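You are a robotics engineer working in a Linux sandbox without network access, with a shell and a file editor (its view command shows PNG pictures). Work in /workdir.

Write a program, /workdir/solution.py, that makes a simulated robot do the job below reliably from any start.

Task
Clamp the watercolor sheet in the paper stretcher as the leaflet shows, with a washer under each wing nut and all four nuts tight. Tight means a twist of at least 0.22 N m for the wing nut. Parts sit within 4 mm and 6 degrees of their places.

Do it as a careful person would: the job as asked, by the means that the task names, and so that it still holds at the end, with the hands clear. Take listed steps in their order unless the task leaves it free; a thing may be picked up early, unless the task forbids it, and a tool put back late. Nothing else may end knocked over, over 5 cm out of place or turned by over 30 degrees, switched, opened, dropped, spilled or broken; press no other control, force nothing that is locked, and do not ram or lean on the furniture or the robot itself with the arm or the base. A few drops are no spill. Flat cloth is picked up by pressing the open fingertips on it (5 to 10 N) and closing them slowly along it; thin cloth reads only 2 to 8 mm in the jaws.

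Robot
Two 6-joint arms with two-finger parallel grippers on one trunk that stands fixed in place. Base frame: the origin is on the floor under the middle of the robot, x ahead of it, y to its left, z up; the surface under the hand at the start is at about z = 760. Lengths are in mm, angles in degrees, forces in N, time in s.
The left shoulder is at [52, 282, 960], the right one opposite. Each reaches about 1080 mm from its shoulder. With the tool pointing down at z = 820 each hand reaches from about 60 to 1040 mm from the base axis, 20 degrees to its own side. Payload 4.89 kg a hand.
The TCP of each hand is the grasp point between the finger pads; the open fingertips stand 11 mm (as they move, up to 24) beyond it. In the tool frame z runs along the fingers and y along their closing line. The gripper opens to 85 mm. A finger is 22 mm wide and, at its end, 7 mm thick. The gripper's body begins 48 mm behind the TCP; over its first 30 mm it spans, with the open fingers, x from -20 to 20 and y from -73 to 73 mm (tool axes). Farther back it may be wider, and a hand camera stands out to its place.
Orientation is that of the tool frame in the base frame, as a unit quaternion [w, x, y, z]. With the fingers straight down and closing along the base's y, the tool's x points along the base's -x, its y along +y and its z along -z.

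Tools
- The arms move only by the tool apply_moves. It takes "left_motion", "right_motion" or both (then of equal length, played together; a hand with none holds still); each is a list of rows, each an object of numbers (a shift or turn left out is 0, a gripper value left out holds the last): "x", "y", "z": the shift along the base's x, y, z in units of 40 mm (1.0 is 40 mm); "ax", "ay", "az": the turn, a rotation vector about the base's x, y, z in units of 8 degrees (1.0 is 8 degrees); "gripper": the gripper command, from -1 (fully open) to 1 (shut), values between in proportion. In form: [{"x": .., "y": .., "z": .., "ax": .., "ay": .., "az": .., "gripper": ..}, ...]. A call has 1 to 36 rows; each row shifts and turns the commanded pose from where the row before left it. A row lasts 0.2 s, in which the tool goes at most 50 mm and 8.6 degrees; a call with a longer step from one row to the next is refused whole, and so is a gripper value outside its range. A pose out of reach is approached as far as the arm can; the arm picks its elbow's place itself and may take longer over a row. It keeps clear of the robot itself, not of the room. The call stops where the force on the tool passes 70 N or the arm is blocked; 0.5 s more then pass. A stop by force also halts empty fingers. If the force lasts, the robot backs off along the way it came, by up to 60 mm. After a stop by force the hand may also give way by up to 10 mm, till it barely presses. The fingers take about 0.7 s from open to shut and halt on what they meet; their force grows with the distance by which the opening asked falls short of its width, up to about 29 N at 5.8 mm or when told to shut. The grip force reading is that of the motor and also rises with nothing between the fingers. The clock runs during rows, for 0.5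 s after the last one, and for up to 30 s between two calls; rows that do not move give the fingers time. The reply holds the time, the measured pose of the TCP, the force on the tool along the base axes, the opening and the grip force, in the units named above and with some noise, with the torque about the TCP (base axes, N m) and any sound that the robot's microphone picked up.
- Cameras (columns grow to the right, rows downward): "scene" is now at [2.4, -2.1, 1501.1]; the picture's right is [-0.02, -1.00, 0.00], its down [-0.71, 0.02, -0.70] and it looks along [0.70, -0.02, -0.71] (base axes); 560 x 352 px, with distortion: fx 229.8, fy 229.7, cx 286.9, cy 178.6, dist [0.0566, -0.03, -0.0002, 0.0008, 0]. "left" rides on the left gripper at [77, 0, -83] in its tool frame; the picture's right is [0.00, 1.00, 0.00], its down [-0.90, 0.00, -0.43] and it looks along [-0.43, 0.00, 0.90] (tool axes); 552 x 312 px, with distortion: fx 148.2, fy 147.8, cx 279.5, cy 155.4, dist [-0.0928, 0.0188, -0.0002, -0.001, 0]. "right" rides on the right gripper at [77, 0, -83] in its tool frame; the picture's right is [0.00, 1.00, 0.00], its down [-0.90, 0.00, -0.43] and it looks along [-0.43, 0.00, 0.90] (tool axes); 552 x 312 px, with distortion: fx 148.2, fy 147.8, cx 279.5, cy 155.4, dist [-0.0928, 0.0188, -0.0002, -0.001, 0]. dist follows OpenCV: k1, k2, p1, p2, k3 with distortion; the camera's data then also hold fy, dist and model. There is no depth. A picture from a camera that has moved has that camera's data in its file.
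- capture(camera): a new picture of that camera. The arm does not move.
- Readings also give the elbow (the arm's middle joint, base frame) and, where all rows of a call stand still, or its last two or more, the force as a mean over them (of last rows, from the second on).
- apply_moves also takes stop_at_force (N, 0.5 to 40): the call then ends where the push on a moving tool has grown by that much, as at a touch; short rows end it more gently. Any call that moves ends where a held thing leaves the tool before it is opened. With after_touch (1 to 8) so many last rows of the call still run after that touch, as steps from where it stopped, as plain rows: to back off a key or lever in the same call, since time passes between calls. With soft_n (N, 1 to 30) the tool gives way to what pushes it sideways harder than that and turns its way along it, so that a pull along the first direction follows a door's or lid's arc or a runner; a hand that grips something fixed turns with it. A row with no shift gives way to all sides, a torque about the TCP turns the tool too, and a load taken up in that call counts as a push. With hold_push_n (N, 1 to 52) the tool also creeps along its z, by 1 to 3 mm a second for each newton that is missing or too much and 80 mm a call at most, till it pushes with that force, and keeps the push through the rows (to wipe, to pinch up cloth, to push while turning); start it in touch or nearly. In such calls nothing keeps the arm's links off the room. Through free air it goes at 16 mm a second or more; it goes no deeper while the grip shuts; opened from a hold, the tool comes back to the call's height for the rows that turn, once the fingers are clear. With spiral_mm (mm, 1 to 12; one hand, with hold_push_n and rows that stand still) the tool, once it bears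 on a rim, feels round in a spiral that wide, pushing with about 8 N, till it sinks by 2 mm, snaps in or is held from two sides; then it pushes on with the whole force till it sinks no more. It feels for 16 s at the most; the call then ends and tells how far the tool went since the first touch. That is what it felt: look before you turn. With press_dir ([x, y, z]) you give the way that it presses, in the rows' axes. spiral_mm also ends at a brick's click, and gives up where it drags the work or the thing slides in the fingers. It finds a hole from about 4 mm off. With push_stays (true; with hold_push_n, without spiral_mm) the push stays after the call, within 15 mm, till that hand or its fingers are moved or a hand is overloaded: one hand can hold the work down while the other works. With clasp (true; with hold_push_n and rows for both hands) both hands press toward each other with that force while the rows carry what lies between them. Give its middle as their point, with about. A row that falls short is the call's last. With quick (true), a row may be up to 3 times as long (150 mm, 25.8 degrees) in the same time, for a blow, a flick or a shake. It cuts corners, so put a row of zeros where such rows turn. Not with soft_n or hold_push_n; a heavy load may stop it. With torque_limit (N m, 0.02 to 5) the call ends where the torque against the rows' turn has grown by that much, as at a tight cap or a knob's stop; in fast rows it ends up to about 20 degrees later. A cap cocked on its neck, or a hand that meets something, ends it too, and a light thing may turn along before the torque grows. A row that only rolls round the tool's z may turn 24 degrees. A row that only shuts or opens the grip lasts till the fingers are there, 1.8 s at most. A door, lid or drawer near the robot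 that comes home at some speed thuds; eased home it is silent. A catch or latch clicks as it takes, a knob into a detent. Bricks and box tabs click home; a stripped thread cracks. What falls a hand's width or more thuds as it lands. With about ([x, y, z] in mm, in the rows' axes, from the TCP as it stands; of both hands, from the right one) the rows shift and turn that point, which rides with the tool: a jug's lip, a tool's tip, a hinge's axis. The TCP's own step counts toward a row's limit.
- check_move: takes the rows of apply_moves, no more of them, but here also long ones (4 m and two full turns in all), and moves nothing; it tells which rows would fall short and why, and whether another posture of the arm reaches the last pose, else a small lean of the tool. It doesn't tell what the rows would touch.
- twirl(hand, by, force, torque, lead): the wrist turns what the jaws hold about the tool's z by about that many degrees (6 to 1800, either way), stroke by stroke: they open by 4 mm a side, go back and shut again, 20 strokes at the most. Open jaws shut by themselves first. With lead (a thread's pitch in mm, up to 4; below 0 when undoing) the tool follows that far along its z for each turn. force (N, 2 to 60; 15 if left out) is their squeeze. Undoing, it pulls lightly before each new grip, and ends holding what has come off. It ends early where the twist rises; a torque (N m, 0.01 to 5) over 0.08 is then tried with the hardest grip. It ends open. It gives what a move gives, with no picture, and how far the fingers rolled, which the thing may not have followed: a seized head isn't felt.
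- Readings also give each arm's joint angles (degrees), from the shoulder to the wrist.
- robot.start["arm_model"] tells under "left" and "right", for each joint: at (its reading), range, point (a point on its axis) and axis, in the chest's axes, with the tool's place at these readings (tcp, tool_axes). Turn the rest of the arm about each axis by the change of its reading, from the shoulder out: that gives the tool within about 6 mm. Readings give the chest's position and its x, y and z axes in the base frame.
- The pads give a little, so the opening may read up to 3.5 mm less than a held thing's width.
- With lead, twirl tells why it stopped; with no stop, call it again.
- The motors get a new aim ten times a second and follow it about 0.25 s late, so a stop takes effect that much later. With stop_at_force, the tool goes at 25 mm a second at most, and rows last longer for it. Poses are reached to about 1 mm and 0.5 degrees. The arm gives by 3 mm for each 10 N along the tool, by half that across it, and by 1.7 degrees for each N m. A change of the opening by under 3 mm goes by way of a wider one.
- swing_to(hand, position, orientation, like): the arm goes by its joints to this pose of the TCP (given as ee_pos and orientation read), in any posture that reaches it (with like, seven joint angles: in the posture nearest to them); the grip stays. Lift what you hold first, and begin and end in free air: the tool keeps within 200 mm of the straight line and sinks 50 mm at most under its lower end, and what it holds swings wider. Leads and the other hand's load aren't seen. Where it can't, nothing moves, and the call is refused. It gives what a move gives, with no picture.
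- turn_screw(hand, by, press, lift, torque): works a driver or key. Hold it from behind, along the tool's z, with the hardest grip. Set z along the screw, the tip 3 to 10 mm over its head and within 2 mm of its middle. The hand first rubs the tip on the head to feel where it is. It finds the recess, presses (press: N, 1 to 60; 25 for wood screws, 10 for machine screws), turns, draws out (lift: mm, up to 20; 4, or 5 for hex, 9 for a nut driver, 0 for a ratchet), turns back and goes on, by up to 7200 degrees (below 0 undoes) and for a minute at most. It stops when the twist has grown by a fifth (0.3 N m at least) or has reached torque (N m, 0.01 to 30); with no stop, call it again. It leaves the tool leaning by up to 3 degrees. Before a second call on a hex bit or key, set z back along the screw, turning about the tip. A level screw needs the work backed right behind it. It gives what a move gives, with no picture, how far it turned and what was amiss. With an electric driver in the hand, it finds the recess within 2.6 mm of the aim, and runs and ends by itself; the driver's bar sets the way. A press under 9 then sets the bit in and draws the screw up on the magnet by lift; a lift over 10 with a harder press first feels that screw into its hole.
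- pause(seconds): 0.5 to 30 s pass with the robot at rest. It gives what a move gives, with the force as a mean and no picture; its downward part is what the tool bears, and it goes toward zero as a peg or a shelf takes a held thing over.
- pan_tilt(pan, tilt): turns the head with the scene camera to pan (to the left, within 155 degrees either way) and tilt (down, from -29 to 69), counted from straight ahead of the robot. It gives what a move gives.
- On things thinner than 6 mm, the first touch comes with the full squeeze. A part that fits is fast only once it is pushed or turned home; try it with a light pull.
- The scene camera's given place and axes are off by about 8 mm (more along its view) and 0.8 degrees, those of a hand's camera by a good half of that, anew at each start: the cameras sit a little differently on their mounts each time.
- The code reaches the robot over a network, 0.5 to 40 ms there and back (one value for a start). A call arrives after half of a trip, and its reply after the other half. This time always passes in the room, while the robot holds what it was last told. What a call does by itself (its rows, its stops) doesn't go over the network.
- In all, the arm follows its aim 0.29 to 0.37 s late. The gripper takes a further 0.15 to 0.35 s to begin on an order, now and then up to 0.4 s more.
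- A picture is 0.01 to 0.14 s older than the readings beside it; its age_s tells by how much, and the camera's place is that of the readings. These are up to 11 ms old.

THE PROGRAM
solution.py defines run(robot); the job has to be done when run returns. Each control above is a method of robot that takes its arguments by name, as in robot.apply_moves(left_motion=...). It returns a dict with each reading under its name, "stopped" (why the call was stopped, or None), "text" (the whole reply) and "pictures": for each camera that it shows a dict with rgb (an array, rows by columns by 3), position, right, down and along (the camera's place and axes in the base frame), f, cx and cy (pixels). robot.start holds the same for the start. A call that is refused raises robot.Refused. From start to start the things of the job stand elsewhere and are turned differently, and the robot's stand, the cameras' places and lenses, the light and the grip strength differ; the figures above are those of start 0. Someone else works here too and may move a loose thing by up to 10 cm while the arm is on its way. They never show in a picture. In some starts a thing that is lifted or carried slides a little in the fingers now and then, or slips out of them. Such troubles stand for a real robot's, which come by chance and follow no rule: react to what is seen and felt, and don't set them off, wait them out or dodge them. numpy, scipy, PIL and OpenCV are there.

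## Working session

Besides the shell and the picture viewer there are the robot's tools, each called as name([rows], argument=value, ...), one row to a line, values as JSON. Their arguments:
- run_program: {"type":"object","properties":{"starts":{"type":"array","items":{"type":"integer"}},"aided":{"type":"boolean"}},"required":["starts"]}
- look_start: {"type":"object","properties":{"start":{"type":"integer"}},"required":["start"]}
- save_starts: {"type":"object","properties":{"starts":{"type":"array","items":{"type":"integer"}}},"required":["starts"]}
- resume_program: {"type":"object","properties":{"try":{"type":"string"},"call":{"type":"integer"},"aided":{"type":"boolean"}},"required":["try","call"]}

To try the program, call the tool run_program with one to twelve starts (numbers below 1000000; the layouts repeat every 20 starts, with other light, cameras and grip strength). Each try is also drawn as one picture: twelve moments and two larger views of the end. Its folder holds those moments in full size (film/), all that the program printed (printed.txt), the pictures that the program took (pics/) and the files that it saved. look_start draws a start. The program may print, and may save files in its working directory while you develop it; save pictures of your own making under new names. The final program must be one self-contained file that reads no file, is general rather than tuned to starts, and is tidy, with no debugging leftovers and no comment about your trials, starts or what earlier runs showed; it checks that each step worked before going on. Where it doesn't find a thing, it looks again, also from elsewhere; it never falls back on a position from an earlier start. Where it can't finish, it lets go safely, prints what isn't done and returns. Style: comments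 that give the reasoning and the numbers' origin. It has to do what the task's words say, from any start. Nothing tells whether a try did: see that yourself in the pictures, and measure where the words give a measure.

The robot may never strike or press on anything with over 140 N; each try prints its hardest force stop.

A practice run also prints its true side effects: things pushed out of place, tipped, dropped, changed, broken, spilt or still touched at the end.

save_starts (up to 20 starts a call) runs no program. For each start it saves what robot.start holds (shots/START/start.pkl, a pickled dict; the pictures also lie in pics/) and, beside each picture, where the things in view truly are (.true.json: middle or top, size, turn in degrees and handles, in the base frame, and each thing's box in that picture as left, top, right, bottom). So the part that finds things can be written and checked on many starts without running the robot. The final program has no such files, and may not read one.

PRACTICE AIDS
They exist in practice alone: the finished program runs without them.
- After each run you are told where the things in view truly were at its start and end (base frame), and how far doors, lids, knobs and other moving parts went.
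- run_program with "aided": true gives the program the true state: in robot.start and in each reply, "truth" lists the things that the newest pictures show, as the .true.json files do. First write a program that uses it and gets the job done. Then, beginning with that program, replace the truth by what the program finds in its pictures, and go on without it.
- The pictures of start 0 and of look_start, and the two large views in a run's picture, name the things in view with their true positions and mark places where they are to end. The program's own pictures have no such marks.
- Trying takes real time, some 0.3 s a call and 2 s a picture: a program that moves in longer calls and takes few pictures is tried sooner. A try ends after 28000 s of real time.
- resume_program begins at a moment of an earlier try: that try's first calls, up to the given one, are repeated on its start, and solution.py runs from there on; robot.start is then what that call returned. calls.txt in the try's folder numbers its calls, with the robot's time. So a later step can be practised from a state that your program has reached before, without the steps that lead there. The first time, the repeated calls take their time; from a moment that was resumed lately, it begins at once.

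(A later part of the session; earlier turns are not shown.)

```bash
cd /workdir && sed -n 1,420p solution.py
```

```text
"""Clamps the watercolor sheet in the paper stretcher, in the leaflet's order.

The sheet goes over the four studs, then the two short bars, the two long bars and a washer on
each stud; last, each wing nut is turned down till the wrist reads well over 0.22 N m.

The hand cameras are first calibrated on the table cloth's print.  Each part is found by its
colour, measured by fitting its outline to close pictures, and put on by feel.  Each step is
checked by a picture or a touch, and after a slip or a miss it begins again with a new look.
"""
import itertools

import cv2
import numpy as np
from scipy.optimize import least_squares
from scipy.spatial.transform import Rotation

# ------------------------------------------------------------------------------------------
# Geometry.  Millimetres and degrees throughout; part sizes are measured from close pictures.
# ------------------------------------------------------------------------------------------
UP = np.array([0.0, 0.0, 1.0])
TABLE_Z = 760.0                 # given with the robot, like the two figures below
CAMERA_IN_TOOL = np.array([77.0, 0.0, -83.0])
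FULL_OPENING = 85.0

BASE_SIZE = (236.0, 170.0, 20.0)             # its edges are eased by 1.75 mm
STUD_X, STUD_Y, STUD_TOP = 92.0, 61.0, 47.0     # in the base's frame, from its underside
SHEET_SIZE = (210.0, 148.0, 0.8)
BAR_WIDTH, BAR_HEIGHT = 26.0, 14.0              # the laps are 26 mm long and half as high
PLAY = 0.7                                      # of a bar's holes on their studs, either way
WASHER_RADIUS, WASHER_HEIGHT = 10.0, 5.0
HUB_RADIUS, HUB_HEIGHT = 7.0, 10.5
BOARD_HEIGHT = 8.0                              # the grey boards that the parts come on
REST_HEIGHT, PEG_HEIGHT = 24.0, 15.0            # of the sheet and the washers as they come
SHEET_TOP = BASE_SIZE[2] + SHEET_SIZE[2]        # heights in the stretcher's frame
FRAME_TOP = SHEET_TOP + BAR_HEIGHT
NUT_SEAT = FRAME_TOP + WASHER_HEIGHT
LEVELS = TABLE_Z + np.array([0.0, BOARD_HEIGHT, PEG_HEIGHT, SHEET_TOP, FRAME_TOP])     # what a small part may lie on


def vec(x=0.0, y=0.0, z=0.0):
    return np.array([x, y, z], float)


def unit(v):
    return v / np.linalg.norm(v, axis=-1, keepdims=True)


def turn(rotvec):
    return Rotation.from_rotvec(rotvec, degrees=True).as_matrix()


def rotvec(matrix):
    return Rotation.from_matrix(matrix).as_rotvec(degrees=True)


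def wrap(angle, period=360.0):
    return (angle + period / 2) % period - period / 2


def heading(v):
    return float(np.degrees(np.arctan2(v[1], v[0])))


def toward(yaw):
    return vec(np.cos(np.radians(yaw)), np.sin(np.radians(yaw)))


def lean(v):
    """Angle between a direction and straight up."""
    return float(np.degrees(np.arccos(np.clip(v[2], -1, 1))))


class Pose:
    """A place p and axes R (columns); a * b chains two poses, a(x) maps points."""

    def __init__(self, p=(0, 0, 0), R=np.eye(3)):
        self.p, self.R = np.array(p, float), np.array(R, float)

    def __call__(self, points):
        return np.asarray(points, float) @ self.R.T + self.p

    def __mul__(self, other):
        return Pose(self(other.p), self.R @ other.R)

    def inverse(self):
        return Pose(-self.R.T @ self.p, self.R.T)

    def moved(self, shift, spin=(0, 0, 0)):
        """Shifted, and turned about its own place; both along the outer frame's axes."""
        return Pose(self.p + shift, turn(spin) @ self.R)

    @property
    def yaw(self):
        return heading(self.R[:, 0])


def flat(p, yaw=0.0):
    return Pose(p, turn(UP * yaw))


def facing(pose, yaw):
    """The same pose of a part that is alike end for end, with its x within 90 degrees of yaw."""
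    return pose if abs(wrap(pose.yaw - yaw)) <= 90 else pose * flat((0, 0, 0), 180)


def apart(a, b):
    """The distance between two points as seen from above."""
    return float(np.hypot(*(a - b)[:2]))


def downward(yaw=0.0, tilt=0.0):
    """Tool axes with the fingers down.  The camera looks along yaw; tilt swings them back."""
    return turn(UP * yaw) @ turn((0, tilt, 0)) @ np.diag([-1.0, 1.0, -1.0])


def fingertip(opening):
    """How far the tips stand beyond the TCP: they swing on 57 mm links, from 11 to 24 mm."""
    return 24.2 - 57.0 + np.sqrt(57.0 ** 2 - (opening / 2 - 6.0) ** 2)


def rolled(pose, angle):
    """The pose turned about its own x."""
    return pose * Pose(R=turn((angle, 0, 0)))


def rolled_by(pose):
    """How far a pose is rolled about its x, to the nearest quarter turn."""
    return 90 * round(heading(pose.R[2, ::-1]) / 90)


def box(xs, ys, zs):
    return np.array(list(itertools.product(xs, ys, zs)), float)


def disc(radius, z, centre=(0.0, 0.0), corners=24):
    a = np.linspace(0, 2 * np.pi, corners, endpoint=False)
    return np.c_[centre[0] + radius * np.cos(a), centre[1] + radius * np.sin(a), np.full(corners, z)]


class Shape:
    """A part as its colour, convex solids (corner lists) and the lower and upper rim of each hole.

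    `spacing` is that of the points on its outline, `mouth` the height at which a stud enters it.
    """

    def __init__(self, name, colour, solids, holes=(), spacing=4.0, mouth=0.0):
        self.name, self.colour, self.solids, self.holes = name, colour, solids, holes
        self.spacing, self.mouth = spacing, mouth
        self.corners = np.concatenate(solids)
        self.length = np.ptp(self.corners[:, 0])
        self.spine = np.outer(np.linspace(-0.4, 0.4, 9), (self.length, 0, 0))


def bar_shape(name, hole_x, lap_zs):
    half, sides = BAR_WIDTH / 2, (-BAR_WIDTH / 2, BAR_WIDTH / 2)
    solids = [box((half - hole_x, hole_x - half), sides, (-7, 7)),
              box((-hole_x - half, hole_x + half), sides, lap_zs)]
    holes = [[disc(3.5, z, (s * hole_x, 0), 12) for z in lap_zs] for s in (1, -1)]
    return Shape(name, "mahogany", solids, holes, 3.0, lap_zs[0])


def wing(side):
    profile = [(5.5, 3), (11, 4.5), (16, 10), (17, 14), (15.5, 18.5), (13, 20), (9.5, 19.5), (7, 15), (5.5, 10)]
    return np.array([(side * r, y, z) for r, z in profile for y in (-1.8, 1.8)])


STUDS = np.array([(STUD_X, STUD_Y), (-STUD_X, -STUD_Y), (STUD_X, -STUD_Y), (-STUD_X, STUD_Y)])

# Frames: x along the length (the wings), z up; the origin is under the middle, for bars in it.
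BASE = Shape("stretcher", "pine", [np.r_[box((-118, 118), (-85, 85), (1.75, BASE_SIZE[2] - 1.75)),
                                         box((-116.25, 116.25), (-83.25, 83.25), (0, BASE_SIZE[2]))]])
SHEET = Shape("sheet", "white", [box((-105, 105), (-74, 74), (0, SHEET_SIZE[2]))],
              [[disc(4.5, z, s, 12) for z in (0, SHEET_SIZE[2])] for s in STUDS])
BAR_SIDES = PLAY + BAR_WIDTH * np.array([-0.5, 0.5])       # of a fitted bar, outward from its studs
FRAME = Shape("frame", "mahogany",
              [box((-105, 105), s * (STUD_Y + BAR_SIDES), (SHEET_TOP, FRAME_TOP)) for s in (1, -1)]
              + [box(s * (STUD_X + BAR_SIDES), (-74, 74), (SHEET_TOP, FRAME_TOP)) for s in (1, -1)])
SHORT_BAR = bar_shape("short bar", STUD_Y, (-7, 0))
LONG_BAR = bar_shape("long bar", STUD_X, (0, 7))
BARS = (SHORT_BAR, LONG_BAR)
WASHER = Shape("washer", "nylon", [np.r_[disc(WASHER_RADIUS, 0), disc(WASHER_RADIUS, WASHER_HEIGHT)]], (), 1.5)
NUT = Shape("wing nut", "brass", [np.r_[disc(HUB_RADIUS, 0), disc(6.3, HUB_HEIGHT)], wing(1), wing(-1)], (), 1.2)


# ------------------------------------------------------------------------------------------
# Pictures
# ------------------------------------------------------------------------------------------
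def ramp(x, low, high):
    return np.clip((x - low) / (high - low), 0.0, 1.0)


def sample(image, uv, how=cv2.INTER_LINEAR):
    uv = np.asarray(uv, np.float32)
    return cv2.remap(image, uv[..., 0], uv[..., 1], how)


def peak_offset(before, at, after):
    """Where a parabola through three samples peaks, from the middle one."""
    return np.clip((before - after) / np.minimum(2 * (before - 2 * at + after), -1e-9), -0.5, 0.5)


class View:
    """One picture with its camera; `tool` and `opening` tell where the own fingers hide things."""

    def __init__(self, picture, mount=np.zeros(6), cast=None, tool=None, opening=FULL_OPENING):
        self.rgb = np.asarray(picture["rgb"], np.float32)
        u, _, vt = np.linalg.svd(np.array([picture[k] for k in ("right", "down", "along")], float).T)
        self.given = Pose(picture["position"], u @ vt)
        self.focal = np.array([picture["f"], picture.get("fy", picture["f"])])
        self.middle = np.array([picture["cx"], picture["cy"]])
        self.dist = np.array(picture.get("dist", np.zeros(5)), float)
        self.tool, self.opening = tool, opening
        self.cast = self.own_cast() if cast is None else cast
        self.set_mount(mount)

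    def set_mount(self, mount):
        """Corrects the given camera pose by a shift and a turn in the camera's own axes."""
        self.camera = self.given * Pose(mount[:3], turn(mount[3:]))
        self.cache = {}

    def own_cast(self):
        """The median log colour ratios: most of the room is near grey, so this is the cast."""
        part = self.rgb[:self.rgb.shape[0] * 2 // 3] + 3
        return np.median(np.log(part[..., :2] / part[..., 1:]).reshape(-1, 2), axis=0)

    def distort(self, x, y):
        k1, k2, p1, p2, k3 = self.dist
        r2 = x * x + y * y
        gain = 1 + r2 * (k1 + r2 * (k2 + r2 * k3))
        return (x * gain + 2 * p1 * x * y + p2 * (r2 + 2 * x * x),
                y * gain + p1 * (r2 + 2 * y * y) + 2 * p2 * x * y)

    def project(self, points):
        q = (np.asarray(points, float) - self.camera.p) @ self.camera.R
        # The lens polynomial folds back far outside the picture, so such points are pushed away.
        off_axis = np.hypot(q[..., 0], q[..., 1])
        limit = 2.4 if self.dist[1] >= 0 else 1.6
        depth = np.maximum(q[..., 2], off_axis / limit + 1e-6)
        uv = np.stack(self.distort(q[..., 0] / depth, q[..., 1] / depth), -1) * self.focal
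        return self.middle + uv * np.where(depth > q[..., 2], 3.0, 1.0)[..., None]

    def plan(self, image, area, z, step=1.0, how=cv2.INTER_LINEAR):
        """The image as seen from above on the level z; rows run along x, columns along y."""
        x, y = np.meshgrid(np.arange(area[0], area[1], step), np.arange(area[2], area[3], step), indexing="ij")
        return sample(image, self.project(np.stack([x, y, np.full_like(x, z)], -1)), how)

    def paint(self, solids, pose, grow=0):
        """The mask of convex solids; their edges are cut up because the lens bends them."""
        mask = np.zeros(self.rgb.shape[:2], np.uint8)
        for solid in solids:
            ring = pose(solid)[self.hull(pose(solid))]
            dense = np.linspace(ring, np.roll(ring, -1, 0), 8, endpoint=False).swapaxes(0, 1)
            cv2.fillPoly(mask, [np.int32(self.project(dense.reshape(-1, 3)) * 8)], 1, shift=3)
        return cv2.dilate(mask, np.ones((2 * grow + 1,) * 2, np.uint8))

    def gnomonic(self, points, toward):
        """Central projection on a plane that faces `toward`; straight lines stay straight."""
        axis = unit(toward - self.camera.p)
        across = unit(np.cross(self.camera.R[:, 1], axis))
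        d = points - self.camera.p
        return 1000 * np.c_[d @ across, d @ np.cross(axis, across)] / np.maximum(d @ axis, 1.0)[:, None]

    def hull(self, points):
        xy = self.gnomonic(points, points.mean(0)).astype(np.float32)
        return cv2.convexHull(xy, returnPoints=False).ravel()

    @property
    def clear(self):
        """1 where the picture shows the room, 0 at its border and on the own gripper."""
        if "clear" not in self.cache:
            mask = np.zeros(self.rgb.shape[:2], np.uint8)
            mask[2:-2, 20:-20] = 1
            if self.tool is not None:
                tip, gap = fingertip(self.opening), self.opening / 2
                solids = [box((-20, 20), (-75, 75), (-75, tip - 62))]
                for s in (1, -1):
                    solids.append(box((-11, 11), (s * gap, s * (gap + 8)), (tip - 40, tip)))
                    solids.append(np.r_[box((-11, 11), (s * gap, s * (gap + 9)), (tip - 8,)),
                                        box((-18, 18), (s * gap, s * (gap + 22)), (tip - 42,)),
                                        box((-20, 20), (0, s * 72), (-70,))])
                mask[self.paint(solids, self.tool, 2) > 0] = 0
            self.cache["clear"] = mask
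        return self.cache["clear"]

    @property
    def logs(self):
        """Each pixel's log brightness, and its log ratios red/green and green/blue less the cast."""
        if "logs" not in self.cache:
            red, green, blue = cv2.split(np.log(cv2.GaussianBlur(self.rgb, (0, 0), 0.6) + 3))
            self.cache["logs"] = np.float32(np.dstack([green, red - green - self.cast[0], green - blue - self.cast[1]]))
        return self.cache["logs"]

    def colour(self, name):
        """How much each pixel looks like a material, 0 to 1.

        As (red/green, green/blue) the cloth reads (0, 0), the grey boards (-0.06, -0.12), the
        base (0.06, 0.12), the bars (0.25, 0.1), red print (0.7, -0.2) and brass (0.2, 0.8).
        Each ramp runs between a material and the nearest other one.
        """
        if name not in self.cache:
            bright, red, yellow = cv2.split(self.logs)
            light = bright - np.median(bright[:len(bright) * 2 // 3])
            if name == "pine":
                like = ramp(red + yellow, 0.03, 0.16) * ramp(red, 0.22, 0.14) * ramp(yellow, 0.45, 0.3)
            elif name == "mahogany":
                like = (ramp(red, 0.06, 0.17) * ramp(red - yellow, -0.12, -0.02) * ramp(red - yellow, 0.5, 0.35)
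                        * ramp(yellow, -0.16, -0.08))
            elif name == "wood":
                like = np.maximum(self.colour("pine"), self.colour("mahogany"))
            elif name == "brass":
                like = ramp(yellow + 0.25 * np.clip(-light, -0.5, 0.6), 0.3, 0.6) * ramp(red, 0.5, 0.35)
            elif name == "nylon":       # small and white: lighter than what lies around it
                nearby = cv2.medianBlur(self.rgb[..., 1].astype(np.uint8), 41) + 3.0
                like = ramp(bright - np.log(nearby), 0.05, 0.4) * ramp(red + yellow, 0.22, 0.12)
            else:                       # paper: in the hand's shadow it is no lighter than most of the room
                like = ramp(light, -0.35, 0.8) * ramp(red + yellow, 0.12, 0.04)
            self.cache[name] = like.astype(np.float32)
        return self.cache[name]


def calibrate(views, area):
    """Finds how a hand camera really sits, from the cloth's print seen in several poses.

    The right mount makes all views agree on the table's plane.
    """
    mount, half = np.zeros(6), 10
    for reach in (26, 4, 3):        # the given mount can put the print 25 mm off
        for view in views:
            view.set_mount(mount)
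        plans = [v.plan(v.rgb.mean(2), area, TABLE_Z, 1.0, cv2.INTER_CUBIC) for v in views]
        margin = np.ones((2 * (half + min(reach, 12)) + 1,) * 2, np.uint8)
        usable = [cv2.erode(v.plan(v.clear, area, TABLE_Z, 1.0, cv2.INTER_NEAREST), margin, borderValue=0)
                  for v in views]
        padded = [cv2.copyMakeBorder(p, *[reach] * 4, cv2.BORDER_REPLICATE) for p in plans]
        pairs = []
        for i, j in itertools.combinations(range(len(views)), 2):
            corners = cv2.goodFeaturesToTrack(plans[i], 100, 0.01, 10, mask=usable[i] & usable[j], blockSize=9)
            found = []
            for c, r in ([] if corners is None else corners[:, 0].astype(int)):
                match = cv2.matchTemplate(
                    padded[j][r - half:r + half + 2 * reach + 1, c - half:c + half + 2 * reach + 1],
                    plans[i][r - half:r + half + 1, c - half:c + half + 1], cv2.TM_CCOEFF_NORMED)
                a, b = np.unravel_index(match.argmax(), match.shape)
                if match[a, b] > 0.85 and 0 < a < 2 * reach and 0 < b < 2 * reach:
                    spot = vec(area[0] + r, area[2] + c, TABLE_Z)
                    found.append((spot, spot + vec(a - reach + peak_offset(*match[a - 1:a + 2, b]),
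                                                   b - reach + peak_offset(*match[a, b - 1:b + 2]))))
            if found:
                pairs.append([(views[k].given, views[k].camera.inverse()(spots))
                              for k, spots in zip((i, j), np.swapaxes(found, 0, 1))])
        if sum(len(pair[0][1]) for pair in pairs) < 40:
            break

        def landing(x, given, rays):
            camera = given * Pose(x[:3], turn(x[3:]))
            rays = rays @ camera.R.T
            return camera.p[:2] + rays[:, :2] * (TABLE_Z - camera.p[2]) / rays[:, 2:]

        def misfit(x):
            return np.concatenate([(landing(x, *a) - landing(x, *b)).ravel() for a, b in pairs])

        mount = least_squares(misfit, mount, loss="cauchy", f_scale=0.4 if reach < 10 else 1.0).x
    return mount


# ------------------------------------------------------------------------------------------
# Fitting a part's outline to pictures
# ------------------------------------------------------------------------------------------
ON_LEVEL = (50, 50, 0, 0, 0, 30)        # how freely a fit may shift (mm) and turn (degrees)
ANY_WAY = (50, 50, 50, 30, 30, 30)


def outline(shape, pose, view):
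    """Points of the part's visible outline, the picture's direction out of the part, and which are on holes."""
    solids = [pose(s) for s in shape.solids]
    middle = pose(shape.corners).mean(0)
    flats = [view.gnomonic(s, middle).astype(np.float32) for s in solids]
    hulls = [cv2.convexHull(f, returnPoints=False).ravel() for f in flats]
    rings = [(k, solids[k][h], 1) for k, h in enumerate(hulls)]
    rims = [pose(hole[int(pose.R[2, 2] > 0)]) for hole in shape.holes if abs(pose.R[2, 2]) > 0.6]
    rings += [(None, rim[view.hull(rim)], -1) for rim in rims]
    points, ahead, signs = [], [], []
    for k, ring, sign in rings:
        edges = np.roll(ring, -1, 0) - ring
        lengths = np.linalg.norm(edges, axis=1)
        ends = np.cumsum(lengths)
        along = np.arange(0.5 * shape.spacing, ends[-1], shape.spacing if sign > 0 else 1.5)
        n = np.searchsorted(ends, along)
        spots = ring[n] + edges[n] * (1 - (ends[n] - along) / lengths[n])[:, None]
        xy = view.gnomonic(spots, middle)
        outward = view.gnomonic(spots + 0.1 * unit(edges[n]), middle) - xy
        outward = unit(np.c_[outward[:, 1], -outward[:, 0]] + 1e-12)
        keep = np.ones(len(spots), bool)
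        if k is not None:       # where another of its solids lies right outside, there is no outline
            probes = xy + outward * 700 / np.linalg.norm(middle - view.camera.p)
            for other, (f, h) in enumerate(zip(flats, hulls)):
                if other != k:
                    keep &= [cv2.pointPolygonTest(f[h], (float(x), float(y)), False) < 0 for x, y in probes]
        points.append(spots[keep])
        ahead.append(spots[keep] + 0.1 * unit(edges[n])[keep])
        signs.append(np.full(keep.sum(), sign))
    points, ahead, signs = map(np.concatenate, (points, ahead, signs))
    tangent = unit(view.project(ahead) - view.project(points) + 1e-12)
    return points, np.c_[tangent[:, 1], -tangent[:, 0]] * signs[:, None], signs < 0


def find_edges(shape, pose, view, reach, clear):
    """Looks up to `reach` pixels across the outline for the part's edge.

    An edge is where the colour changes most while the part's own colour ends.  Returns the
    points, their directions, where the edge was found, how plain it is there (0 to 1), and
    which points are on holes.
    """
    points, normals, on_hole = outline(shape, pose, view)
    uv = view.project(points)
    steps = np.arange(-reach - 2.5, reach + 2.6, 0.5)
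    seen = sample(clear, uv[:, None] + normals[:, None] * vec(-2, 0, 2)[:, None], cv2.INTER_NEAREST).all(1)
    if seen.sum() < 4:
        return points[:0], normals[:0], uv[:0], np.zeros(0), on_hole[:0]
    points, normals, uv, on_hole = points[seen], normals[seen], uv[seen], on_hole[seen]
```

run_program(starts=[300,309,310,312,313,315,318,319,301,304,314,316], aided=false)

```text
start 300: the program ran to its end; ended at 1230 s after 740 calls; force stops 0; side effects: none; picture: runs/031_start300/film.png
truly, at the start (base frame, mm): paper stretcher middle [709.0, 85.0, 784.0], turned -100.0 degrees; watercolor sheet middle [770.0, 394.0, 785.0], turned -92.0 degrees; short lap bar middle [638.0, -145.0, 783.0], turned -90.0 degrees; long lap bar middle [758.0, -185.0, 783.0], turned -90.0 degrees; short lap bar middle [695.0, -145.0, 783.0], turned -90.0 degrees; long lap bar middle [815.0, -185.0, 783.0], turned -90.0 degrees; nylon washer middle [652.0, 487.0, 777.0], turned -92.0 degrees; nylon washer middle [650.0, 427.0, 777.0], turned -92.0 degrees; nylon washer middle [648.0, 367.0, 777.0], turned -92.0 degrees; nylon washer middle [646.0, 307.0, 777.0], turned -92.0 degrees; wing nut middle [782.0, -396.0, 770.0], turned -62.0 degrees; wing nut middle [587.0, -340.0, 770.0], turned 68.0 degrees; wing nut middle [679.0, -411.0, 770.0], turned 56.0 degrees; wing nut middle [779.0, -335.0, 778.0], turned -70.0 degrees; paper rest board middle [734.0, 395.0, 772.0], turned -92.0 degrees; stretcher bar board middle [728.0, -200.0, 768.0], turned -90.0 degrees
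truly, at the end (base frame, mm): paper stretcher middle [708.0, 84.0, 784.0], turned -99.0 degrees; watercolor sheet middle [708.0, 85.0, 781.0], turned -98.0 degrees; short lap bar middle [721.0, 175.0, 788.0], turned -9.0 degrees; long lap bar middle [646.0, 93.0, 788.0], turned -99.0 degrees; short lap bar middle [694.0, -7.0, 788.0], turned 172.0 degrees; long lap bar middle [768.0, 75.0, 788.0], turned -99.0 degrees; nylon washer middle [661.0, 184.0, 798.0], turned -92.0 degrees; nylon washer middle [754.0, -16.0, 798.0], turned -94.0 degrees; nylon washer middle [782.0, 165.0, 798.0], turned -89.0 degrees; nylon washer middle [633.0, 2.0, 798.0], turned -92.0 degrees; wing nut middle [782.0, 165.0, 810.0], turned 77.0 degrees; wing nut middle [754.0, -17.0, 810.0], turned 46.0 degrees; wing nut middle [633.0, 2.0, 810.0], turned 93.0 degrees; wing nut middle [661.0, 184.0, 810.0], turned 70.0 degrees; stretcher bar board middle [728.0, -200.0, 768.0], turned -90.0 degrees; paper rest board middle [734.0, 396.0, 772.0], turned -92.0 degrees
truly, parts that move: watercolour set lid turns from 0 (shut) to 184 (open) degrees: -0 at the start, -0 to -0 on the way, -0 at the end
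Done: the sheet is clamped and all four wing nuts are tight.

start 309: the program ran to its end; ended at 1191 s after 713 calls; force stops 0; side effects: none; picture: runs/031_start309/film.png
truly, at the start (base frame, mm): paper stretcher middle [631.0, -26.0, 784.0], turned -89.0 degrees; watercolor sheet middle [664.0, 250.0, 785.0], turned -90.0 degrees; short lap bar middle [506.0, -273.0, 777.0], turned -72.0 degrees; long lap bar middle [658.0, -335.0, 783.0], turned -90.0 degrees; short lap bar middle [677.0, -199.0, 771.0], turned 1.0 degrees; long lap bar middle [734.0, -436.0, 775.0], turned -110.0 degrees; nylon washer middle [543.0, 340.0, 777.0], turned -90.0 degrees; nylon washer middle [543.0, 280.0, 777.0], turned -90.0 degrees; nylon washer middle [543.0, 220.0, 777.0], turned -90.0 degrees; nylon washer middle [543.0, 160.0, 777.0], turned -90.0 degrees; wing nut middle [658.0, -529.0, 770.0], turned -73.0 degrees; wing nut middle [487.0, -447.0, 770.0], turned 44.0 degrees; wing nut middle [548.0, -466.0, 778.0], turned -83.0 degrees; wing nut middle [607.0, -555.0, 770.0], turned -115.0 degrees; stretcher bar board middle [628.0, -350.0, 768.0], turned -90.0 degrees; paper rest board middle [628.0, 250.0, 772.0], turned -90.0 degrees
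truly, at the end (base frame, mm): paper stretcher middle [628.0, -23.0, 784.0], turned -90.0 degrees; watercolor sheet middle [629.0, -22.0, 781.0], turned -90.0 degrees; short lap bar middle [628.0, 69.0, 788.0], turned 0.0 degrees; long lap bar middle [690.0, -23.0, 788.0], turned -90.0 degrees; short lap bar middle [628.0, -115.0, 788.0], turned 0.0 degrees; long lap bar middle [567.0, -24.0, 788.0], turned -90.0 degrees; nylon washer middle [690.0, -115.0, 798.0], turned -90.0 degrees; nylon washer middle [567.0, 67.0, 798.0], turned -89.0 degrees; nylon washer middle [689.0, 69.0, 798.0], turned -88.0 degrees; nylon washer middle [568.0, -115.0, 798.0], turned -95.0 degrees; wing nut middle [689.0, 69.0, 810.0], turned 92.0 degrees; wing nut middle [568.0, -116.0, 810.0], turned 85.0 degrees; wing nut middle [567.0, 68.0, 810.0], turned 70.0 degrees; wing nut middle [690.0, -115.0, 810.0], turned -130.0 degrees; stretcher bar board middle [628.0, -350.0, 768.0], turned -90.0 degrees; empty half pan middle [845.0, -535.0, 767.0], turned -108.0 degrees
truly, parts that move: watercolour set lid turns from 0 (shut) to 184 (open) degrees: -0 at the start, -0 to -0 on the way, -0 at the end
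Done: the sheet is clamped and all four wing nuts are tight.

start 310: the program ran to its end; ended at 1292 s after 778 calls; force stops 0; side effects: none; picture: runs/031_start310/film.png
truly, at the start (base frame, mm): paper stretcher middle [612.0, 62.0, 784.0], turned -179.0 degrees; watercolor sheet middle [674.0, 395.0, 785.0], turned -90.0 degrees; short lap bar middle [532.0, -140.0, 783.0], turned -87.0 degrees; long lap bar middle [647.0, -205.0, 781.0], turned 87.0 degrees; short lap bar middle [589.0, -137.0, 783.0], turned -87.0 degrees; long lap bar middle [711.0, -172.0, 783.0], turned -87.0 degrees; nylon washer middle [554.0, 486.0, 777.0], turned -90.0 degrees; nylon washer middle [553.0, 426.0, 777.0], turned -90.0 degrees; nylon washer middle [553.0, 366.0, 777.0], turned -90.0 degrees; nylon washer middle [553.0, 306.0, 777.0], turned -90.0 degrees; wing nut middle [549.0, -386.0, 770.0], turned 35.0 degrees; wing nut middle [524.0, -311.0, 778.0], turned -133.0 degrees; wing nut middle [708.0, -324.0, 778.0], turned -69.0 degrees; wing nut middle [601.0, -397.0, 770.0], turned -38.0 degrees; stretcher bar board middle [625.0, -191.0, 768.0], turned -87.0 degrees; paper rest board middle [638.0, 395.0, 772.0], turned -90.0 degrees
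truly, at the end (base frame, mm): paper stretcher middle [611.0, 56.0, 784.0], turned -180.0 degrees; watercolor sheet middle [613.0, 56.0, 781.0], turned -180.0 degrees; short lap bar middle [519.0, 57.0, 788.0], turned -90.0 degrees; long lap bar middle [611.0, -5.0, 788.0], turned 0.0 degrees; short lap bar middle [704.0, 56.0, 788.0], turned -90.0 degrees; long lap bar middle [612.0, 118.0, 788.0], turned 0.0 degrees; nylon washer middle [703.0, 118.0, 798.0], turned -85.0 degrees; nylon washer middle [520.0, -5.0, 798.0], turned -90.0 degrees; nylon washer middle [704.0, -4.0, 798.0], turned -92.0 degrees; nylon washer middle [519.0, 117.0, 798.0], turned -87.0 degrees; wing nut middle [704.0, -4.0, 810.0], turned 91.0 degrees; wing nut middle [703.0, 118.0, 810.0], turned -115.0 degrees; wing nut middle [520.0, -5.0, 810.0], turned 65.0 degrees; wing nut middle [519.0, 117.0, 810.0], turned 106.0 degrees; empty half pan middle [845.0, -385.0, 767.0], turned -108.0 degrees; stretcher bar board middle [625.0, -191.0, 768.0], turned -87.0 degrees
truly, parts that move: watercolour set lid turns from 0 (shut) to 184 (open) degrees: -0 at the start, -0 to -0 on the way, -0 at the end
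Done: the sheet is clamped and all four wing nuts are tight.

start 312: the program ran to its end; ended at 1231 s after 720 calls; force stops 0; side effects: none; picture: runs/031_start312/film.png
truly, at the start (base frame, mm): paper stretcher middle [755.0, 50.0, 784.0], turned -90.0 degrees; watercolor sheet middle [764.0, 350.0, 785.0], turned -90.0 degrees; short lap bar middle [638.0, -195.0, 783.0], turned -90.0 degrees; long lap bar middle [758.0, -235.0, 783.0], turned -90.0 degrees; short lap bar middle [695.0, -195.0, 783.0], turned -90.0 degrees; long lap bar middle [815.0, -235.0, 783.0], turned -90.0 degrees; nylon washer middle [643.0, 440.0, 777.0], turned -90.0 degrees; nylon washer middle [643.0, 380.0, 777.0], turned -90.0 degrees; nylon washer middle [643.0, 320.0, 777.0], turned -90.0 degrees; nylon washer middle [643.0, 260.0, 777.0], turned -90.0 degrees; wing nut middle [685.0, -308.0, 778.0], turned 108.0 degrees; wing nut middle [587.0, -205.0, 770.0], turned -48.0 degrees; wing nut middle [589.0, -52.0, 770.0], turned 76.0 degrees; wing nut middle [672.0, -386.0, 778.0], turned -89.0 degrees; paper rest board middle [728.0, 350.0, 772.0], turned -90.0 degrees; stretcher bar board middle [728.0, -250.0, 768.0], turned -90.0 degrees
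truly, at the end (base frame, mm): paper stretcher middle [754.0, 53.0, 784.0], turned -90.0 degrees; watercolor sheet middle [754.0, 54.0, 781.0], turned -90.0 degrees; short lap bar middle [755.0, -40.0, 788.0], turned -179.0 degrees; long lap bar middle [815.0, 53.0, 788.0], turned -90.0 degrees; short lap bar middle [754.0, 144.0, 788.0], turned -180.0 degrees; long lap bar middle [693.0, 52.0, 788.0], turned -90.0 degrees; nylon washer middle [693.0, 144.0, 798.0], turned -92.0 degrees; nylon washer middle [816.0, -39.0, 798.0], turned -91.0 degrees; nylon washer middle [814.0, 146.0, 798.0], turned -89.0 degrees; nylon washer middle [694.0, -40.0, 798.0], turned -92.0 degrees; wing nut middle [815.0, 145.0, 810.0], turned -122.0 degrees; wing nut middle [694.0, -39.0, 810.0], turned 85.0 degrees; wing nut middle [816.0, -39.0, 810.0], turned 53.0 degrees; wing nut middle [693.0, 145.0, 810.0], turned 66.0 degrees; stretcher bar board middle [728.0, -250.0, 768.0], turned -90.0 degrees; empty half pan middle [945.0, -435.0, 767.0], turned -108.0 degrees
truly, parts that move: watercolour set lid turns from 0 (shut) to 184 (open) degrees: -0 at the start, -0 to -0 on the way, -0 at the end
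Done: the sheet is clamped and all four wing nuts are tight.

start 313: the program ran to its end; ended at 1272 s after 792 calls; force stops 0; side effects: none; picture: runs/031_start313/film.png
truly, at the start (base frame, mm): paper stretcher middle [745.0, 13.0, 784.0], turned -86.0 degrees; watercolor sheet middle [767.0, 300.0, 785.0], turned -92.0 degrees; short lap bar middle [598.0, -40.0, 767.0], turned -92.0 degrees; long lap bar middle [758.0, -285.0, 783.0], turned -90.0 degrees; short lap bar middle [669.0, -214.0, 783.0], turned -49.0 degrees; long lap bar middle [815.0, -285.0, 783.0], turned -90.0 degrees; nylon washer middle [649.0, 394.0, 777.0], turned -92.0 degrees; nylon washer middle [647.0, 334.0, 777.0], turned -92.0 degrees; nylon washer middle [645.0, 274.0, 777.0], turned -92.0 degrees; nylon washer middle [643.0, 214.0, 777.0], turned -92.0 degrees; wing nut middle [615.0, -334.0, 778.0], turned 167.0 degrees; wing nut middle [637.0, -504.0, 770.0], turned -140.0 degrees; wing nut middle [745.0, -485.0, 770.0], turned 101.0 degrees; wing nut middle [631.0, -452.0, 772.0], turned 130.0 degrees; paper rest board middle [731.0, 301.0, 772.0], turned -92.0 degrees; stretcher bar board middle [728.0, -300.0, 768.0], turned -90.0 degrees
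truly, at the end (base frame, mm): paper stretcher middle [744.0, 10.0, 784.0], turned -87.0 degrees; watercolor sheet middle [745.0, 10.0, 781.0], turned -87.0 degrees; short lap bar middle [740.0, 102.0, 788.0], turned -177.0 degrees; long lap bar middle [806.0, 13.0, 788.0], turned -87.0 degrees; short lap bar middle [750.0, -82.0, 788.0], turned 3.0 degrees; long lap bar middle [684.0, 7.0, 788.0], turned -87.0 degrees; nylon washer middle [679.0, 99.0, 798.0], turned -95.0 degrees; nylon washer middle [811.0, -78.0, 798.0], turned -95.0 degrees; nylon washer middle [800.0, 105.0, 798.0], turned -96.0 degrees; nylon washer middle [689.0, -85.0, 798.0], turned -94.0 degrees; wing nut middle [679.0, 99.0, 810.0], turned -120.0 degrees; wing nut middle [810.0, -79.0, 810.0], turned -132.0 degrees; wing nut middle [801.0, 105.0, 810.0], turned -125.0 degrees; wing nut middle [688.0, -85.0, 810.0], turned -93.0 degrees; stretcher bar board middle [728.0, -300.0, 768.0], turned -90.0 degrees; paper rest board middle [731.0, 301.0, 772.0], turned -92.0 degrees
truly, parts that move: watercolour set lid turns from 0 (shut) to 184 (open) degrees: -0 at the start, -0 to -0 on the way, -0 at the end
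Done: the sheet is clamped and all four wing nuts are tight.

start 315: the program ran to its end; ended at 1568 s after 1001 calls; force stops 0; side effects: none; picture: runs/031_start315/film.png
truly, at the start (base frame, mm): paper stretcher middle [560.0, 41.0, 784.0], turned 176.0 degrees; watercolor sheet middle [614.0, 300.0, 785.0], turned -90.0 degrees; short lap bar middle [488.0, -245.0, 783.0], turned -90.0 degrees; long lap bar middle [608.0, -285.0, 783.0], turned -90.0 degrees; short lap bar middle [545.0, -245.0, 783.0], turned -90.0 degrees; long lap bar middle [676.0, -267.0, 783.0], turned 79.0 degrees; nylon washer middle [493.0, 390.0, 777.0], turned -90.0 degrees; nylon washer middle [493.0, 330.0, 777.0], turned -90.0 degrees; nylon washer middle [493.0, 270.0, 777.0], turned -90.0 degrees; nylon washer middle [493.0, 210.0, 777.0], turned -90.0 degrees; wing nut middle [623.0, -422.0, 778.0], turned 162.0 degrees; wing nut middle [450.0, -252.0, 770.0], turned 101.0 degrees; wing nut middle [483.0, -484.0, 770.0], turned 15.0 degrees; wing nut middle [475.0, -531.0, 770.0], turned 3.0 degrees; stretcher bar board middle [578.0, -300.0, 768.0], turned -90.0 degrees; paper rest board middle [578.0, 300.0, 772.0], turned -90.0 degrees
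truly, at the end (base frame, mm): paper stretcher middle [562.0, 40.0, 784.0], turned 176.0 degrees; watercolor sheet middle [562.0, 40.0, 781.0], turned 176.0 degrees; short lap bar middle [654.0, 33.0, 788.0], turned -94.0 degrees; long lap bar middle [567.0, 102.0, 789.0], turned -4.0 degrees; short lap bar middle [469.0, 46.0, 788.0], turned -94.0 degrees; long lap bar middle [557.0, -21.0, 789.0], turned -4.0 degrees; nylon washer middle [658.0, 94.0, 797.0], turned -91.0 degrees; nylon washer middle [466.0, -14.0, 797.0], turned -115.0 degrees; nylon washer middle [648.0, -28.0, 799.0], turned -90.0 degrees; nylon washer middle [475.0, 108.0, 799.0], turned -91.0 degrees; wing nut middle [634.0, -354.0, 775.0], turned -118.0 degrees; wing nut middle [450.0, -252.0, 770.0], turned 101.0 degrees; wing nut middle [658.0, 94.0, 810.0], turned 69.0 degrees; wing nut middle [465.0, -14.0, 810.0], turned 67.0 degrees; stretcher bar board middle [579.0, -299.0, 768.0], turned -90.0 degrees; paper rest board middle [578.0, 300.0, 772.0], turned -90.0 degrees
truly, parts that move: watercolour set lid turns from 0 (shut) to 184 (open) degrees: -0 at the start, -0 to -0 on the way, -0 at the end
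Not done: a wing nut and what follows (the fingers do not get down beside the wing nut).

start 318: the program ran to its end; ended at 1243 s after 780 calls; force stops 0; side effects: none; picture: runs/031_start318/film.png
truly, at the start (base frame, mm): paper stretcher middle [726.0, -8.0, 784.0], turned -101.0 degrees; watercolor sheet middle [765.0, 301.0, 785.0], turned -91.0 degrees; short lap bar middle [754.0, -458.0, 771.0], turned 7.0 degrees; long lap bar middle [758.0, -285.0, 783.0], turned -90.0 degrees; short lap bar middle [657.0, -238.0, 779.0], turned 158.0 degrees; long lap bar middle [815.0, -285.0, 783.0], turned -90.0 degrees; nylon washer middle [646.0, 393.0, 777.0], turned -91.0 degrees; nylon washer middle [645.0, 333.0, 777.0], turned -91.0 degrees; nylon washer middle [644.0, 273.0, 777.0], turned -91.0 degrees; nylon washer middle [643.0, 213.0, 777.0], turned -91.0 degrees; wing nut middle [639.0, -524.0, 770.0], turned -64.0 degrees; wing nut middle [583.0, -354.0, 770.0], turned 68.0 degrees; wing nut middle [646.0, -333.0, 778.0], turned 105.0 degrees; wing nut middle [647.0, -436.0, 778.0], turned -114.0 degrees; stretcher bar board middle [728.0, -300.0, 768.0], turned -90.0 degrees; paper rest board middle [729.0, 301.0, 772.0], turned -91.0 degrees
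truly, at the end (base frame, mm): paper stretcher middle [722.0, -7.0, 784.0], turned -103.0 degrees; watercolor sheet middle [721.0, -7.0, 781.0], turned -103.0 degrees; short lap bar middle [743.0, 83.0, 788.0], turned -13.0 degrees; long lap bar middle [782.0, -22.0, 788.0], turned -103.0 degrees; short lap bar middle [701.0, -97.0, 788.0], turned 167.0 degrees; long lap bar middle [662.0, 7.0, 788.0], turned -103.0 degrees; nylon washer middle [683.0, 95.0, 798.0], turned -93.0 degrees; nylon washer middle [761.0, -111.0, 798.0], turned -93.0 degrees; nylon washer middle [801.0, 69.0, 798.0], turned -92.0 degrees; nylon washer middle [642.0, -84.0, 798.0], turned -98.0 degrees; wing nut middle [802.0, 69.0, 810.0], turned 89.0 degrees; wing nut middle [642.0, -84.0, 810.0], turned 84.0 degrees; wing nut middle [761.0, -111.0, 810.0], turned -135.0 degrees; wing nut middle [683.0, 96.0, 810.0], turned -116.0 degrees; stretcher bar board middle [728.0, -300.0, 768.0], turned -90.0 degrees; paper rest board middle [729.0, 301.0, 772.0], turned -91.0 degrees
truly, parts that move: watercolour set lid turns from 0 (shut) to 184 (open) degrees: -0 at the start, -0 to -0 on the way, -0 at the end
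Done: the sheet is clamped and all four wing nuts are tight.

start 319: the program ran to its end; ended at 1329 s after 805 calls; force stops 0; side effects: none; picture: runs/031_start319/film.png
truly, at the start (base frame, mm): paper stretcher middle [653.0, -57.0, 784.0], turned -90.0 degrees; watercolor sheet middle [666.0, 257.0, 785.0], turned -91.0 degrees; short lap bar middle [540.0, -348.0, 783.0], turned 85.0 degrees; long lap bar middle [658.0, -335.0, 783.0], turned -90.0 degrees; short lap bar middle [595.0, -295.0, 783.0], turned -90.0 degrees; long lap bar middle [741.0, -438.0, 779.0], turned 106.0 degrees; nylon washer middle [547.0, 348.0, 777.0], turned -91.0 degrees; nylon washer middle [546.0, 288.0, 777.0], turned -91.0 degrees; nylon washer middle [545.0, 228.0, 777.0], turned -91.0 degrees; nylon washer middle [544.0, 168.0, 777.0], turned -91.0 degrees; wing nut middle [488.0, -247.0, 770.0], turned 43.0 degrees; wing nut middle [622.0, -574.0, 770.0], turned -52.0 degrees; wing nut middle [503.0, -95.0, 770.0], turned -8.0 degrees; wing nut middle [538.0, -473.0, 778.0], turned -6.0 degrees; stretcher bar board middle [628.0, -350.0, 768.0], turned -90.0 degrees; paper rest board middle [630.0, 257.0, 772.0], turned -91.0 degrees
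truly, at the end (base frame, mm): paper stretcher middle [644.0, -60.0, 784.0], turned -92.0 degrees; watercolor sheet middle [644.0, -59.0, 781.0], turned -93.0 degrees; short lap bar middle [648.0, 33.0, 788.0], turned -2.0 degrees; long lap bar middle [706.0, -61.0, 788.0], turned -92.0 degrees; short lap bar middle [641.0, -151.0, 788.0], turned 178.0 degrees; long lap bar middle [583.0, -57.0, 788.0], turned 87.0 degrees; nylon washer middle [587.0, 35.0, 798.0], turned -93.0 degrees; nylon washer middle [702.0, -153.0, 798.0], turned -91.0 degrees; nylon washer middle [709.0, 30.0, 798.0], turned -97.0 degrees; nylon washer middle [580.0, -149.0, 798.0], turned -92.0 degrees; wing nut middle [709.0, 30.0, 810.0], turned 95.0 degrees; wing nut middle [580.0, -149.0, 810.0], turned 84.0 degrees; wing nut middle [587.0, 35.0, 810.0], turned 72.0 degrees; wing nut middle [702.0, -154.0, 810.0], turned 45.0 degrees; stretcher bar board middle [628.0, -350.0, 768.0], turned -90.0 degrees; paper rest board middle [630.0, 257.0, 772.0], turned -91.0 degrees
truly, parts that move: watercolour set lid turns from 0 (shut) to 184 (open) degrees: -0 at the start, -0 to -0 on the way, -0 at the end
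Done: the sheet is clamped and all four wing nuts are tight.

start 301: the program ran to its end; ended at 1208 s after 717 calls; force stops 0; side effects: none; picture: runs/031_start301/film.png
truly, at the start (base frame, mm): paper stretcher middle [755.0, 50.0, 784.0], turned -90.0 degrees; watercolor sheet middle [766.0, 354.0, 785.0], turned -93.0 degrees; short lap bar middle [611.0, -127.0, 777.0], turned -88.0 degrees; long lap bar middle [752.0, -219.0, 783.0], turned -93.0 degrees; short lap bar middle [691.0, -176.0, 783.0], turned -93.0 degrees; long lap bar middle [809.0, -222.0, 783.0], turned -93.0 degrees; nylon washer middle [649.0, 450.0, 777.0], turned -93.0 degrees; nylon washer middle [647.0, 390.0, 777.0], turned -93.0 degrees; nylon washer middle [644.0, 330.0, 777.0], turned -93.0 degrees; nylon washer middle [641.0, 270.0, 777.0], turned -93.0 degrees; wing nut middle [629.0, -230.0, 778.0], turned -168.0 degrees; wing nut middle [608.0, -430.0, 770.0], turned 136.0 degrees; wing nut middle [659.0, -414.0, 770.0], turned -33.0 degrees; wing nut middle [736.0, -368.0, 778.0], turned 97.0 degrees; paper rest board middle [730.0, 356.0, 772.0], turned -93.0 degrees; stretcher bar board middle [722.0, -233.0, 768.0], turned -93.0 degrees
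truly, at the end (base frame, mm): paper stretcher middle [758.0, 52.0, 784.0], turned -90.0 degrees; watercolor sheet middle [758.0, 52.0, 781.0], turned -90.0 degrees; short lap bar middle [759.0, -39.0, 788.0], turned 0.0 degrees; long lap bar middle [697.0, 53.0, 788.0], turned -90.0 degrees; short lap bar middle [759.0, 145.0, 788.0], turned 180.0 degrees; long lap bar middle [820.0, 52.0, 788.0], turned -90.0 degrees; nylon washer middle [819.0, -40.0, 798.0], turned -97.0 degrees; nylon washer middle [697.0, 144.0, 798.0], turned -91.0 degrees; nylon washer middle [819.0, 144.0, 798.0], turned -94.0 degrees; nylon washer middle [697.0, -40.0, 798.0], turned -92.0 degrees; wing nut middle [697.0, -40.0, 810.0], turned -90.0 degrees; wing nut middle [819.0, -40.0, 810.0], turned -129.0 degrees; wing nut middle [819.0, 144.0, 810.0], turned 56.0 degrees; wing nut middle [697.0, 144.0, 810.0], turned -110.0 degrees; stretcher bar board middle [722.0, -233.0, 768.0], turned -93.0 degrees; paper rest board middle [730.0, 357.0, 772.0], turned -93.0 degrees
truly, parts that move: watercolour set lid turns from 0 (shut) to 184 (open) degrees: -0 at the start, -0 to -0 on the way, -0 at the end
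Done: the sheet is clamped and all four wing nuts are tight.

start 304: the program ran to its end; ended at 1275 s after 747 calls; force stops 0; side effects: none; picture: runs/031_start304/film.png
truly, at the start (base frame, mm): paper stretcher middle [638.0, 49.0, 784.0], turned -91.0 degrees; watercolor sheet middle [666.0, 332.0, 785.0], turned -87.0 degrees; short lap bar middle [500.0, -283.0, 773.0], turned -83.0 degrees; long lap bar middle [658.0, -235.0, 783.0], turned -90.0 degrees; short lap bar middle [595.0, -195.0, 783.0], turned -90.0 degrees; long lap bar middle [731.0, -330.0, 780.0], turned -78.0 degrees; nylon washer middle [541.0, 416.0, 777.0], turned -87.0 degrees; nylon washer middle [544.0, 356.0, 777.0], turned -87.0 degrees; nylon washer middle [547.0, 296.0, 777.0], turned -87.0 degrees; nylon washer middle [550.0, 236.0, 777.0], turned -87.0 degrees; wing nut middle [579.0, -363.0, 778.0], turned 140.0 degrees; wing nut middle [485.0, -170.0, 770.0], turned -93.0 degrees; wing nut middle [626.0, -453.0, 770.0], turned -83.0 degrees; wing nut middle [530.0, -400.0, 770.0], turned 171.0 degrees; stretcher bar board middle [628.0, -250.0, 768.0], turned -90.0 degrees; paper rest board middle [630.0, 330.0, 772.0], turned -87.0 degrees
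truly, at the end (base frame, mm): paper stretcher middle [632.0, 52.0, 784.0], turned -90.0 degrees; watercolor sheet middle [633.0, 52.0, 781.0], turned -90.0 degrees; short lap bar middle [633.0, 143.0, 788.0], turned 0.0 degrees; long lap bar middle [693.0, 52.0, 788.0], turned -90.0 degrees; short lap bar middle [632.0, -40.0, 788.0], turned 180.0 degrees; long lap bar middle [571.0, 52.0, 788.0], turned -90.0 degrees; nylon washer middle [571.0, 144.0, 798.0], turned -85.0 degrees; nylon washer middle [693.0, 143.0, 798.0], turned -91.0 degrees; nylon washer middle [693.0, -41.0, 798.0], turned -85.0 degrees; nylon washer middle [571.0, -41.0, 798.0], turned -89.0 degrees; wing nut middle [570.0, -40.0, 810.0], turned -87.0 degrees; wing nut middle [571.0, 144.0, 810.0], turned -109.0 degrees; wing nut middle [692.0, -41.0, 810.0], turned 50.0 degrees; wing nut middle [693.0, 143.0, 810.0], turned -83.0 degrees; paper rest board middle [630.0, 331.0, 772.0], turned -87.0 degrees; stretcher bar board middle [628.0, -250.0, 768.0], turned -90.0 degrees
truly, parts that move: watercolour set lid turns from 0 (shut) to 184 (open) degrees: -0 at the start, -0 to -0 on the way, -0 at the end
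Done: the sheet is clamped and all four wing nuts are tight.

start 314: the program ran to its end; ended at 1269 s after 752 calls; force stops 0; side effects: none; picture: runs/031_start314/film.png
truly, at the start (base frame, mm): paper stretcher middle [750.0, 80.0, 784.0], turned -90.0 degrees; watercolor sheet middle [764.0, 400.0, 785.0], turned -92.0 degrees; short lap bar middle [598.0, -61.0, 771.0], turned 90.0 degrees; long lap bar middle [758.0, -185.0, 783.0], turned -90.0 degrees; short lap bar middle [681.0, -409.0, 767.0], turned -5.0 degrees; long lap bar middle [815.0, -185.0, 783.0], turned -90.0 degrees; nylon washer middle [645.0, 494.0, 777.0], turned -92.0 degrees; nylon washer middle [644.0, 434.0, 777.0], turned -92.0 degrees; nylon washer middle [642.0, 374.0, 777.0], turned -92.0 degrees; nylon washer middle [641.0, 314.0, 777.0], turned -92.0 degrees; wing nut middle [681.0, -231.0, 778.0], turned 135.0 degrees; wing nut middle [677.0, -324.0, 778.0], turned 123.0 degrees; wing nut middle [627.0, -367.0, 767.0], turned 6.0 degrees; wing nut middle [764.0, -319.0, 778.0], turned 7.0 degrees; paper rest board middle [728.0, 401.0, 772.0], turned -92.0 degrees; stretcher bar board middle [728.0, -200.0, 768.0], turned -90.0 degrees
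truly, at the end (base frame, mm): paper stretcher middle [748.0, 77.0, 784.0], turned -90.0 degrees; watercolor sheet middle [747.0, 78.0, 781.0], turned -90.0 degrees; short lap bar middle [748.0, -15.0, 788.0], turned 0.0 degrees; long lap bar middle [809.0, 78.0, 788.0], turned -89.0 degrees; short lap bar middle [747.0, 170.0, 788.0], turned 0.0 degrees; long lap bar middle [687.0, 77.0, 788.0], turned -90.0 degrees; nylon washer middle [687.0, 168.0, 798.0], turned -94.0 degrees; nylon washer middle [811.0, -14.0, 798.0], turned -114.0 degrees; nylon washer middle [808.0, 169.0, 798.0], turned -92.0 degrees; nylon washer middle [688.0, -16.0, 798.0], turned -114.0 degrees; wing nut middle [809.0, 169.0, 810.0], turned -116.0 degrees; wing nut middle [687.0, 169.0, 810.0], turned -112.0 degrees; wing nut middle [688.0, -15.0, 810.0], turned -90.0 degrees; wing nut middle [810.0, -15.0, 810.0], turned 51.0 degrees; stretcher bar board middle [728.0, -200.0, 768.0], turned -90.0 degrees; paper rest board middle [728.0, 402.0, 772.0], turned -92.0 degrees
truly, parts that move: watercolour set lid turns from 0 (shut) to 184 (open) degrees: -0 at the start, -0 to -0 on the way, -0 at the end
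Done: the sheet is clamped and all four wing nuts are tight.

start 316: the program ran to its end; ended at 1222 s after 713 calls; force stops 0; side effects: none; picture: runs/031_start316/film.png
truly, at the start (base frame, mm): paper stretcher middle [688.0, 12.0, 784.0], turned -87.0 degrees; watercolor sheet middle [714.0, 300.0, 785.0], turned -90.0 degrees; short lap bar middle [551.0, -218.0, 772.0], turned 90.0 degrees; long lap bar middle [708.0, -285.0, 783.0], turned -90.0 degrees; short lap bar middle [640.0, -308.0, 783.0], turned 98.0 degrees; long lap bar middle [765.0, -285.0, 783.0], turned -90.0 degrees; nylon washer middle [593.0, 390.0, 777.0], turned -90.0 degrees; nylon washer middle [593.0, 330.0, 777.0], turned -90.0 degrees; nylon washer middle [593.0, 270.0, 777.0], turned -90.0 degrees; nylon washer middle [593.0, 210.0, 777.0], turned -90.0 degrees; wing nut middle [540.0, -382.0, 767.0], turned -80.0 degrees; wing nut middle [702.0, -457.0, 770.0], turned -64.0 degrees; wing nut middle [567.0, -428.0, 778.0], turned 16.0 degrees; wing nut middle [647.0, -496.0, 770.0], turned -167.0 degrees; paper rest board middle [678.0, 300.0, 772.0], turned -90.0 degrees; stretcher bar board middle [678.0, -300.0, 768.0], turned -90.0 degrees
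truly, at the end (base frame, mm): paper stretcher middle [688.0, 19.0, 784.0], turned -86.0 degrees; watercolor sheet middle [689.0, 19.0, 781.0], turned -86.0 degrees; short lap bar middle [682.0, 111.0, 788.0], turned -176.0 degrees; long lap bar middle [749.0, 23.0, 788.0], turned -86.0 degrees; short lap bar middle [695.0, -73.0, 788.0], turned -176.0 degrees; long lap bar middle [627.0, 14.0, 788.0], turned -86.0 degrees; nylon washer middle [620.0, 106.0, 798.0], turned -92.0 degrees; nylon washer middle [755.0, -68.0, 798.0], turned -90.0 degrees; nylon washer middle [742.0, 115.0, 798.0], turned -93.0 degrees; nylon washer middle [634.0, -77.0, 798.0], turned -92.0 degrees; wing nut middle [755.0, -68.0, 810.0], turned -129.0 degrees; wing nut middle [742.0, 116.0, 810.0], turned 98.0 degrees; wing nut middle [620.0, 107.0, 810.0], turned 64.0 degrees; wing nut middle [634.0, -77.0, 810.0], turned -90.0 degrees; stretcher bar board middle [678.0, -300.0, 768.0], turned -90.0 degrees; paper rest board middle [678.0, 300.0, 772.0], turned -90.0 degrees
truly, parts that move: watercolour set lid turns from 0 (shut) to 184 (open) degrees: -0 at the start, -0 to -0 on the way, -0 at the end
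Done: the sheet is clamped and all four wing nuts are tight.
```

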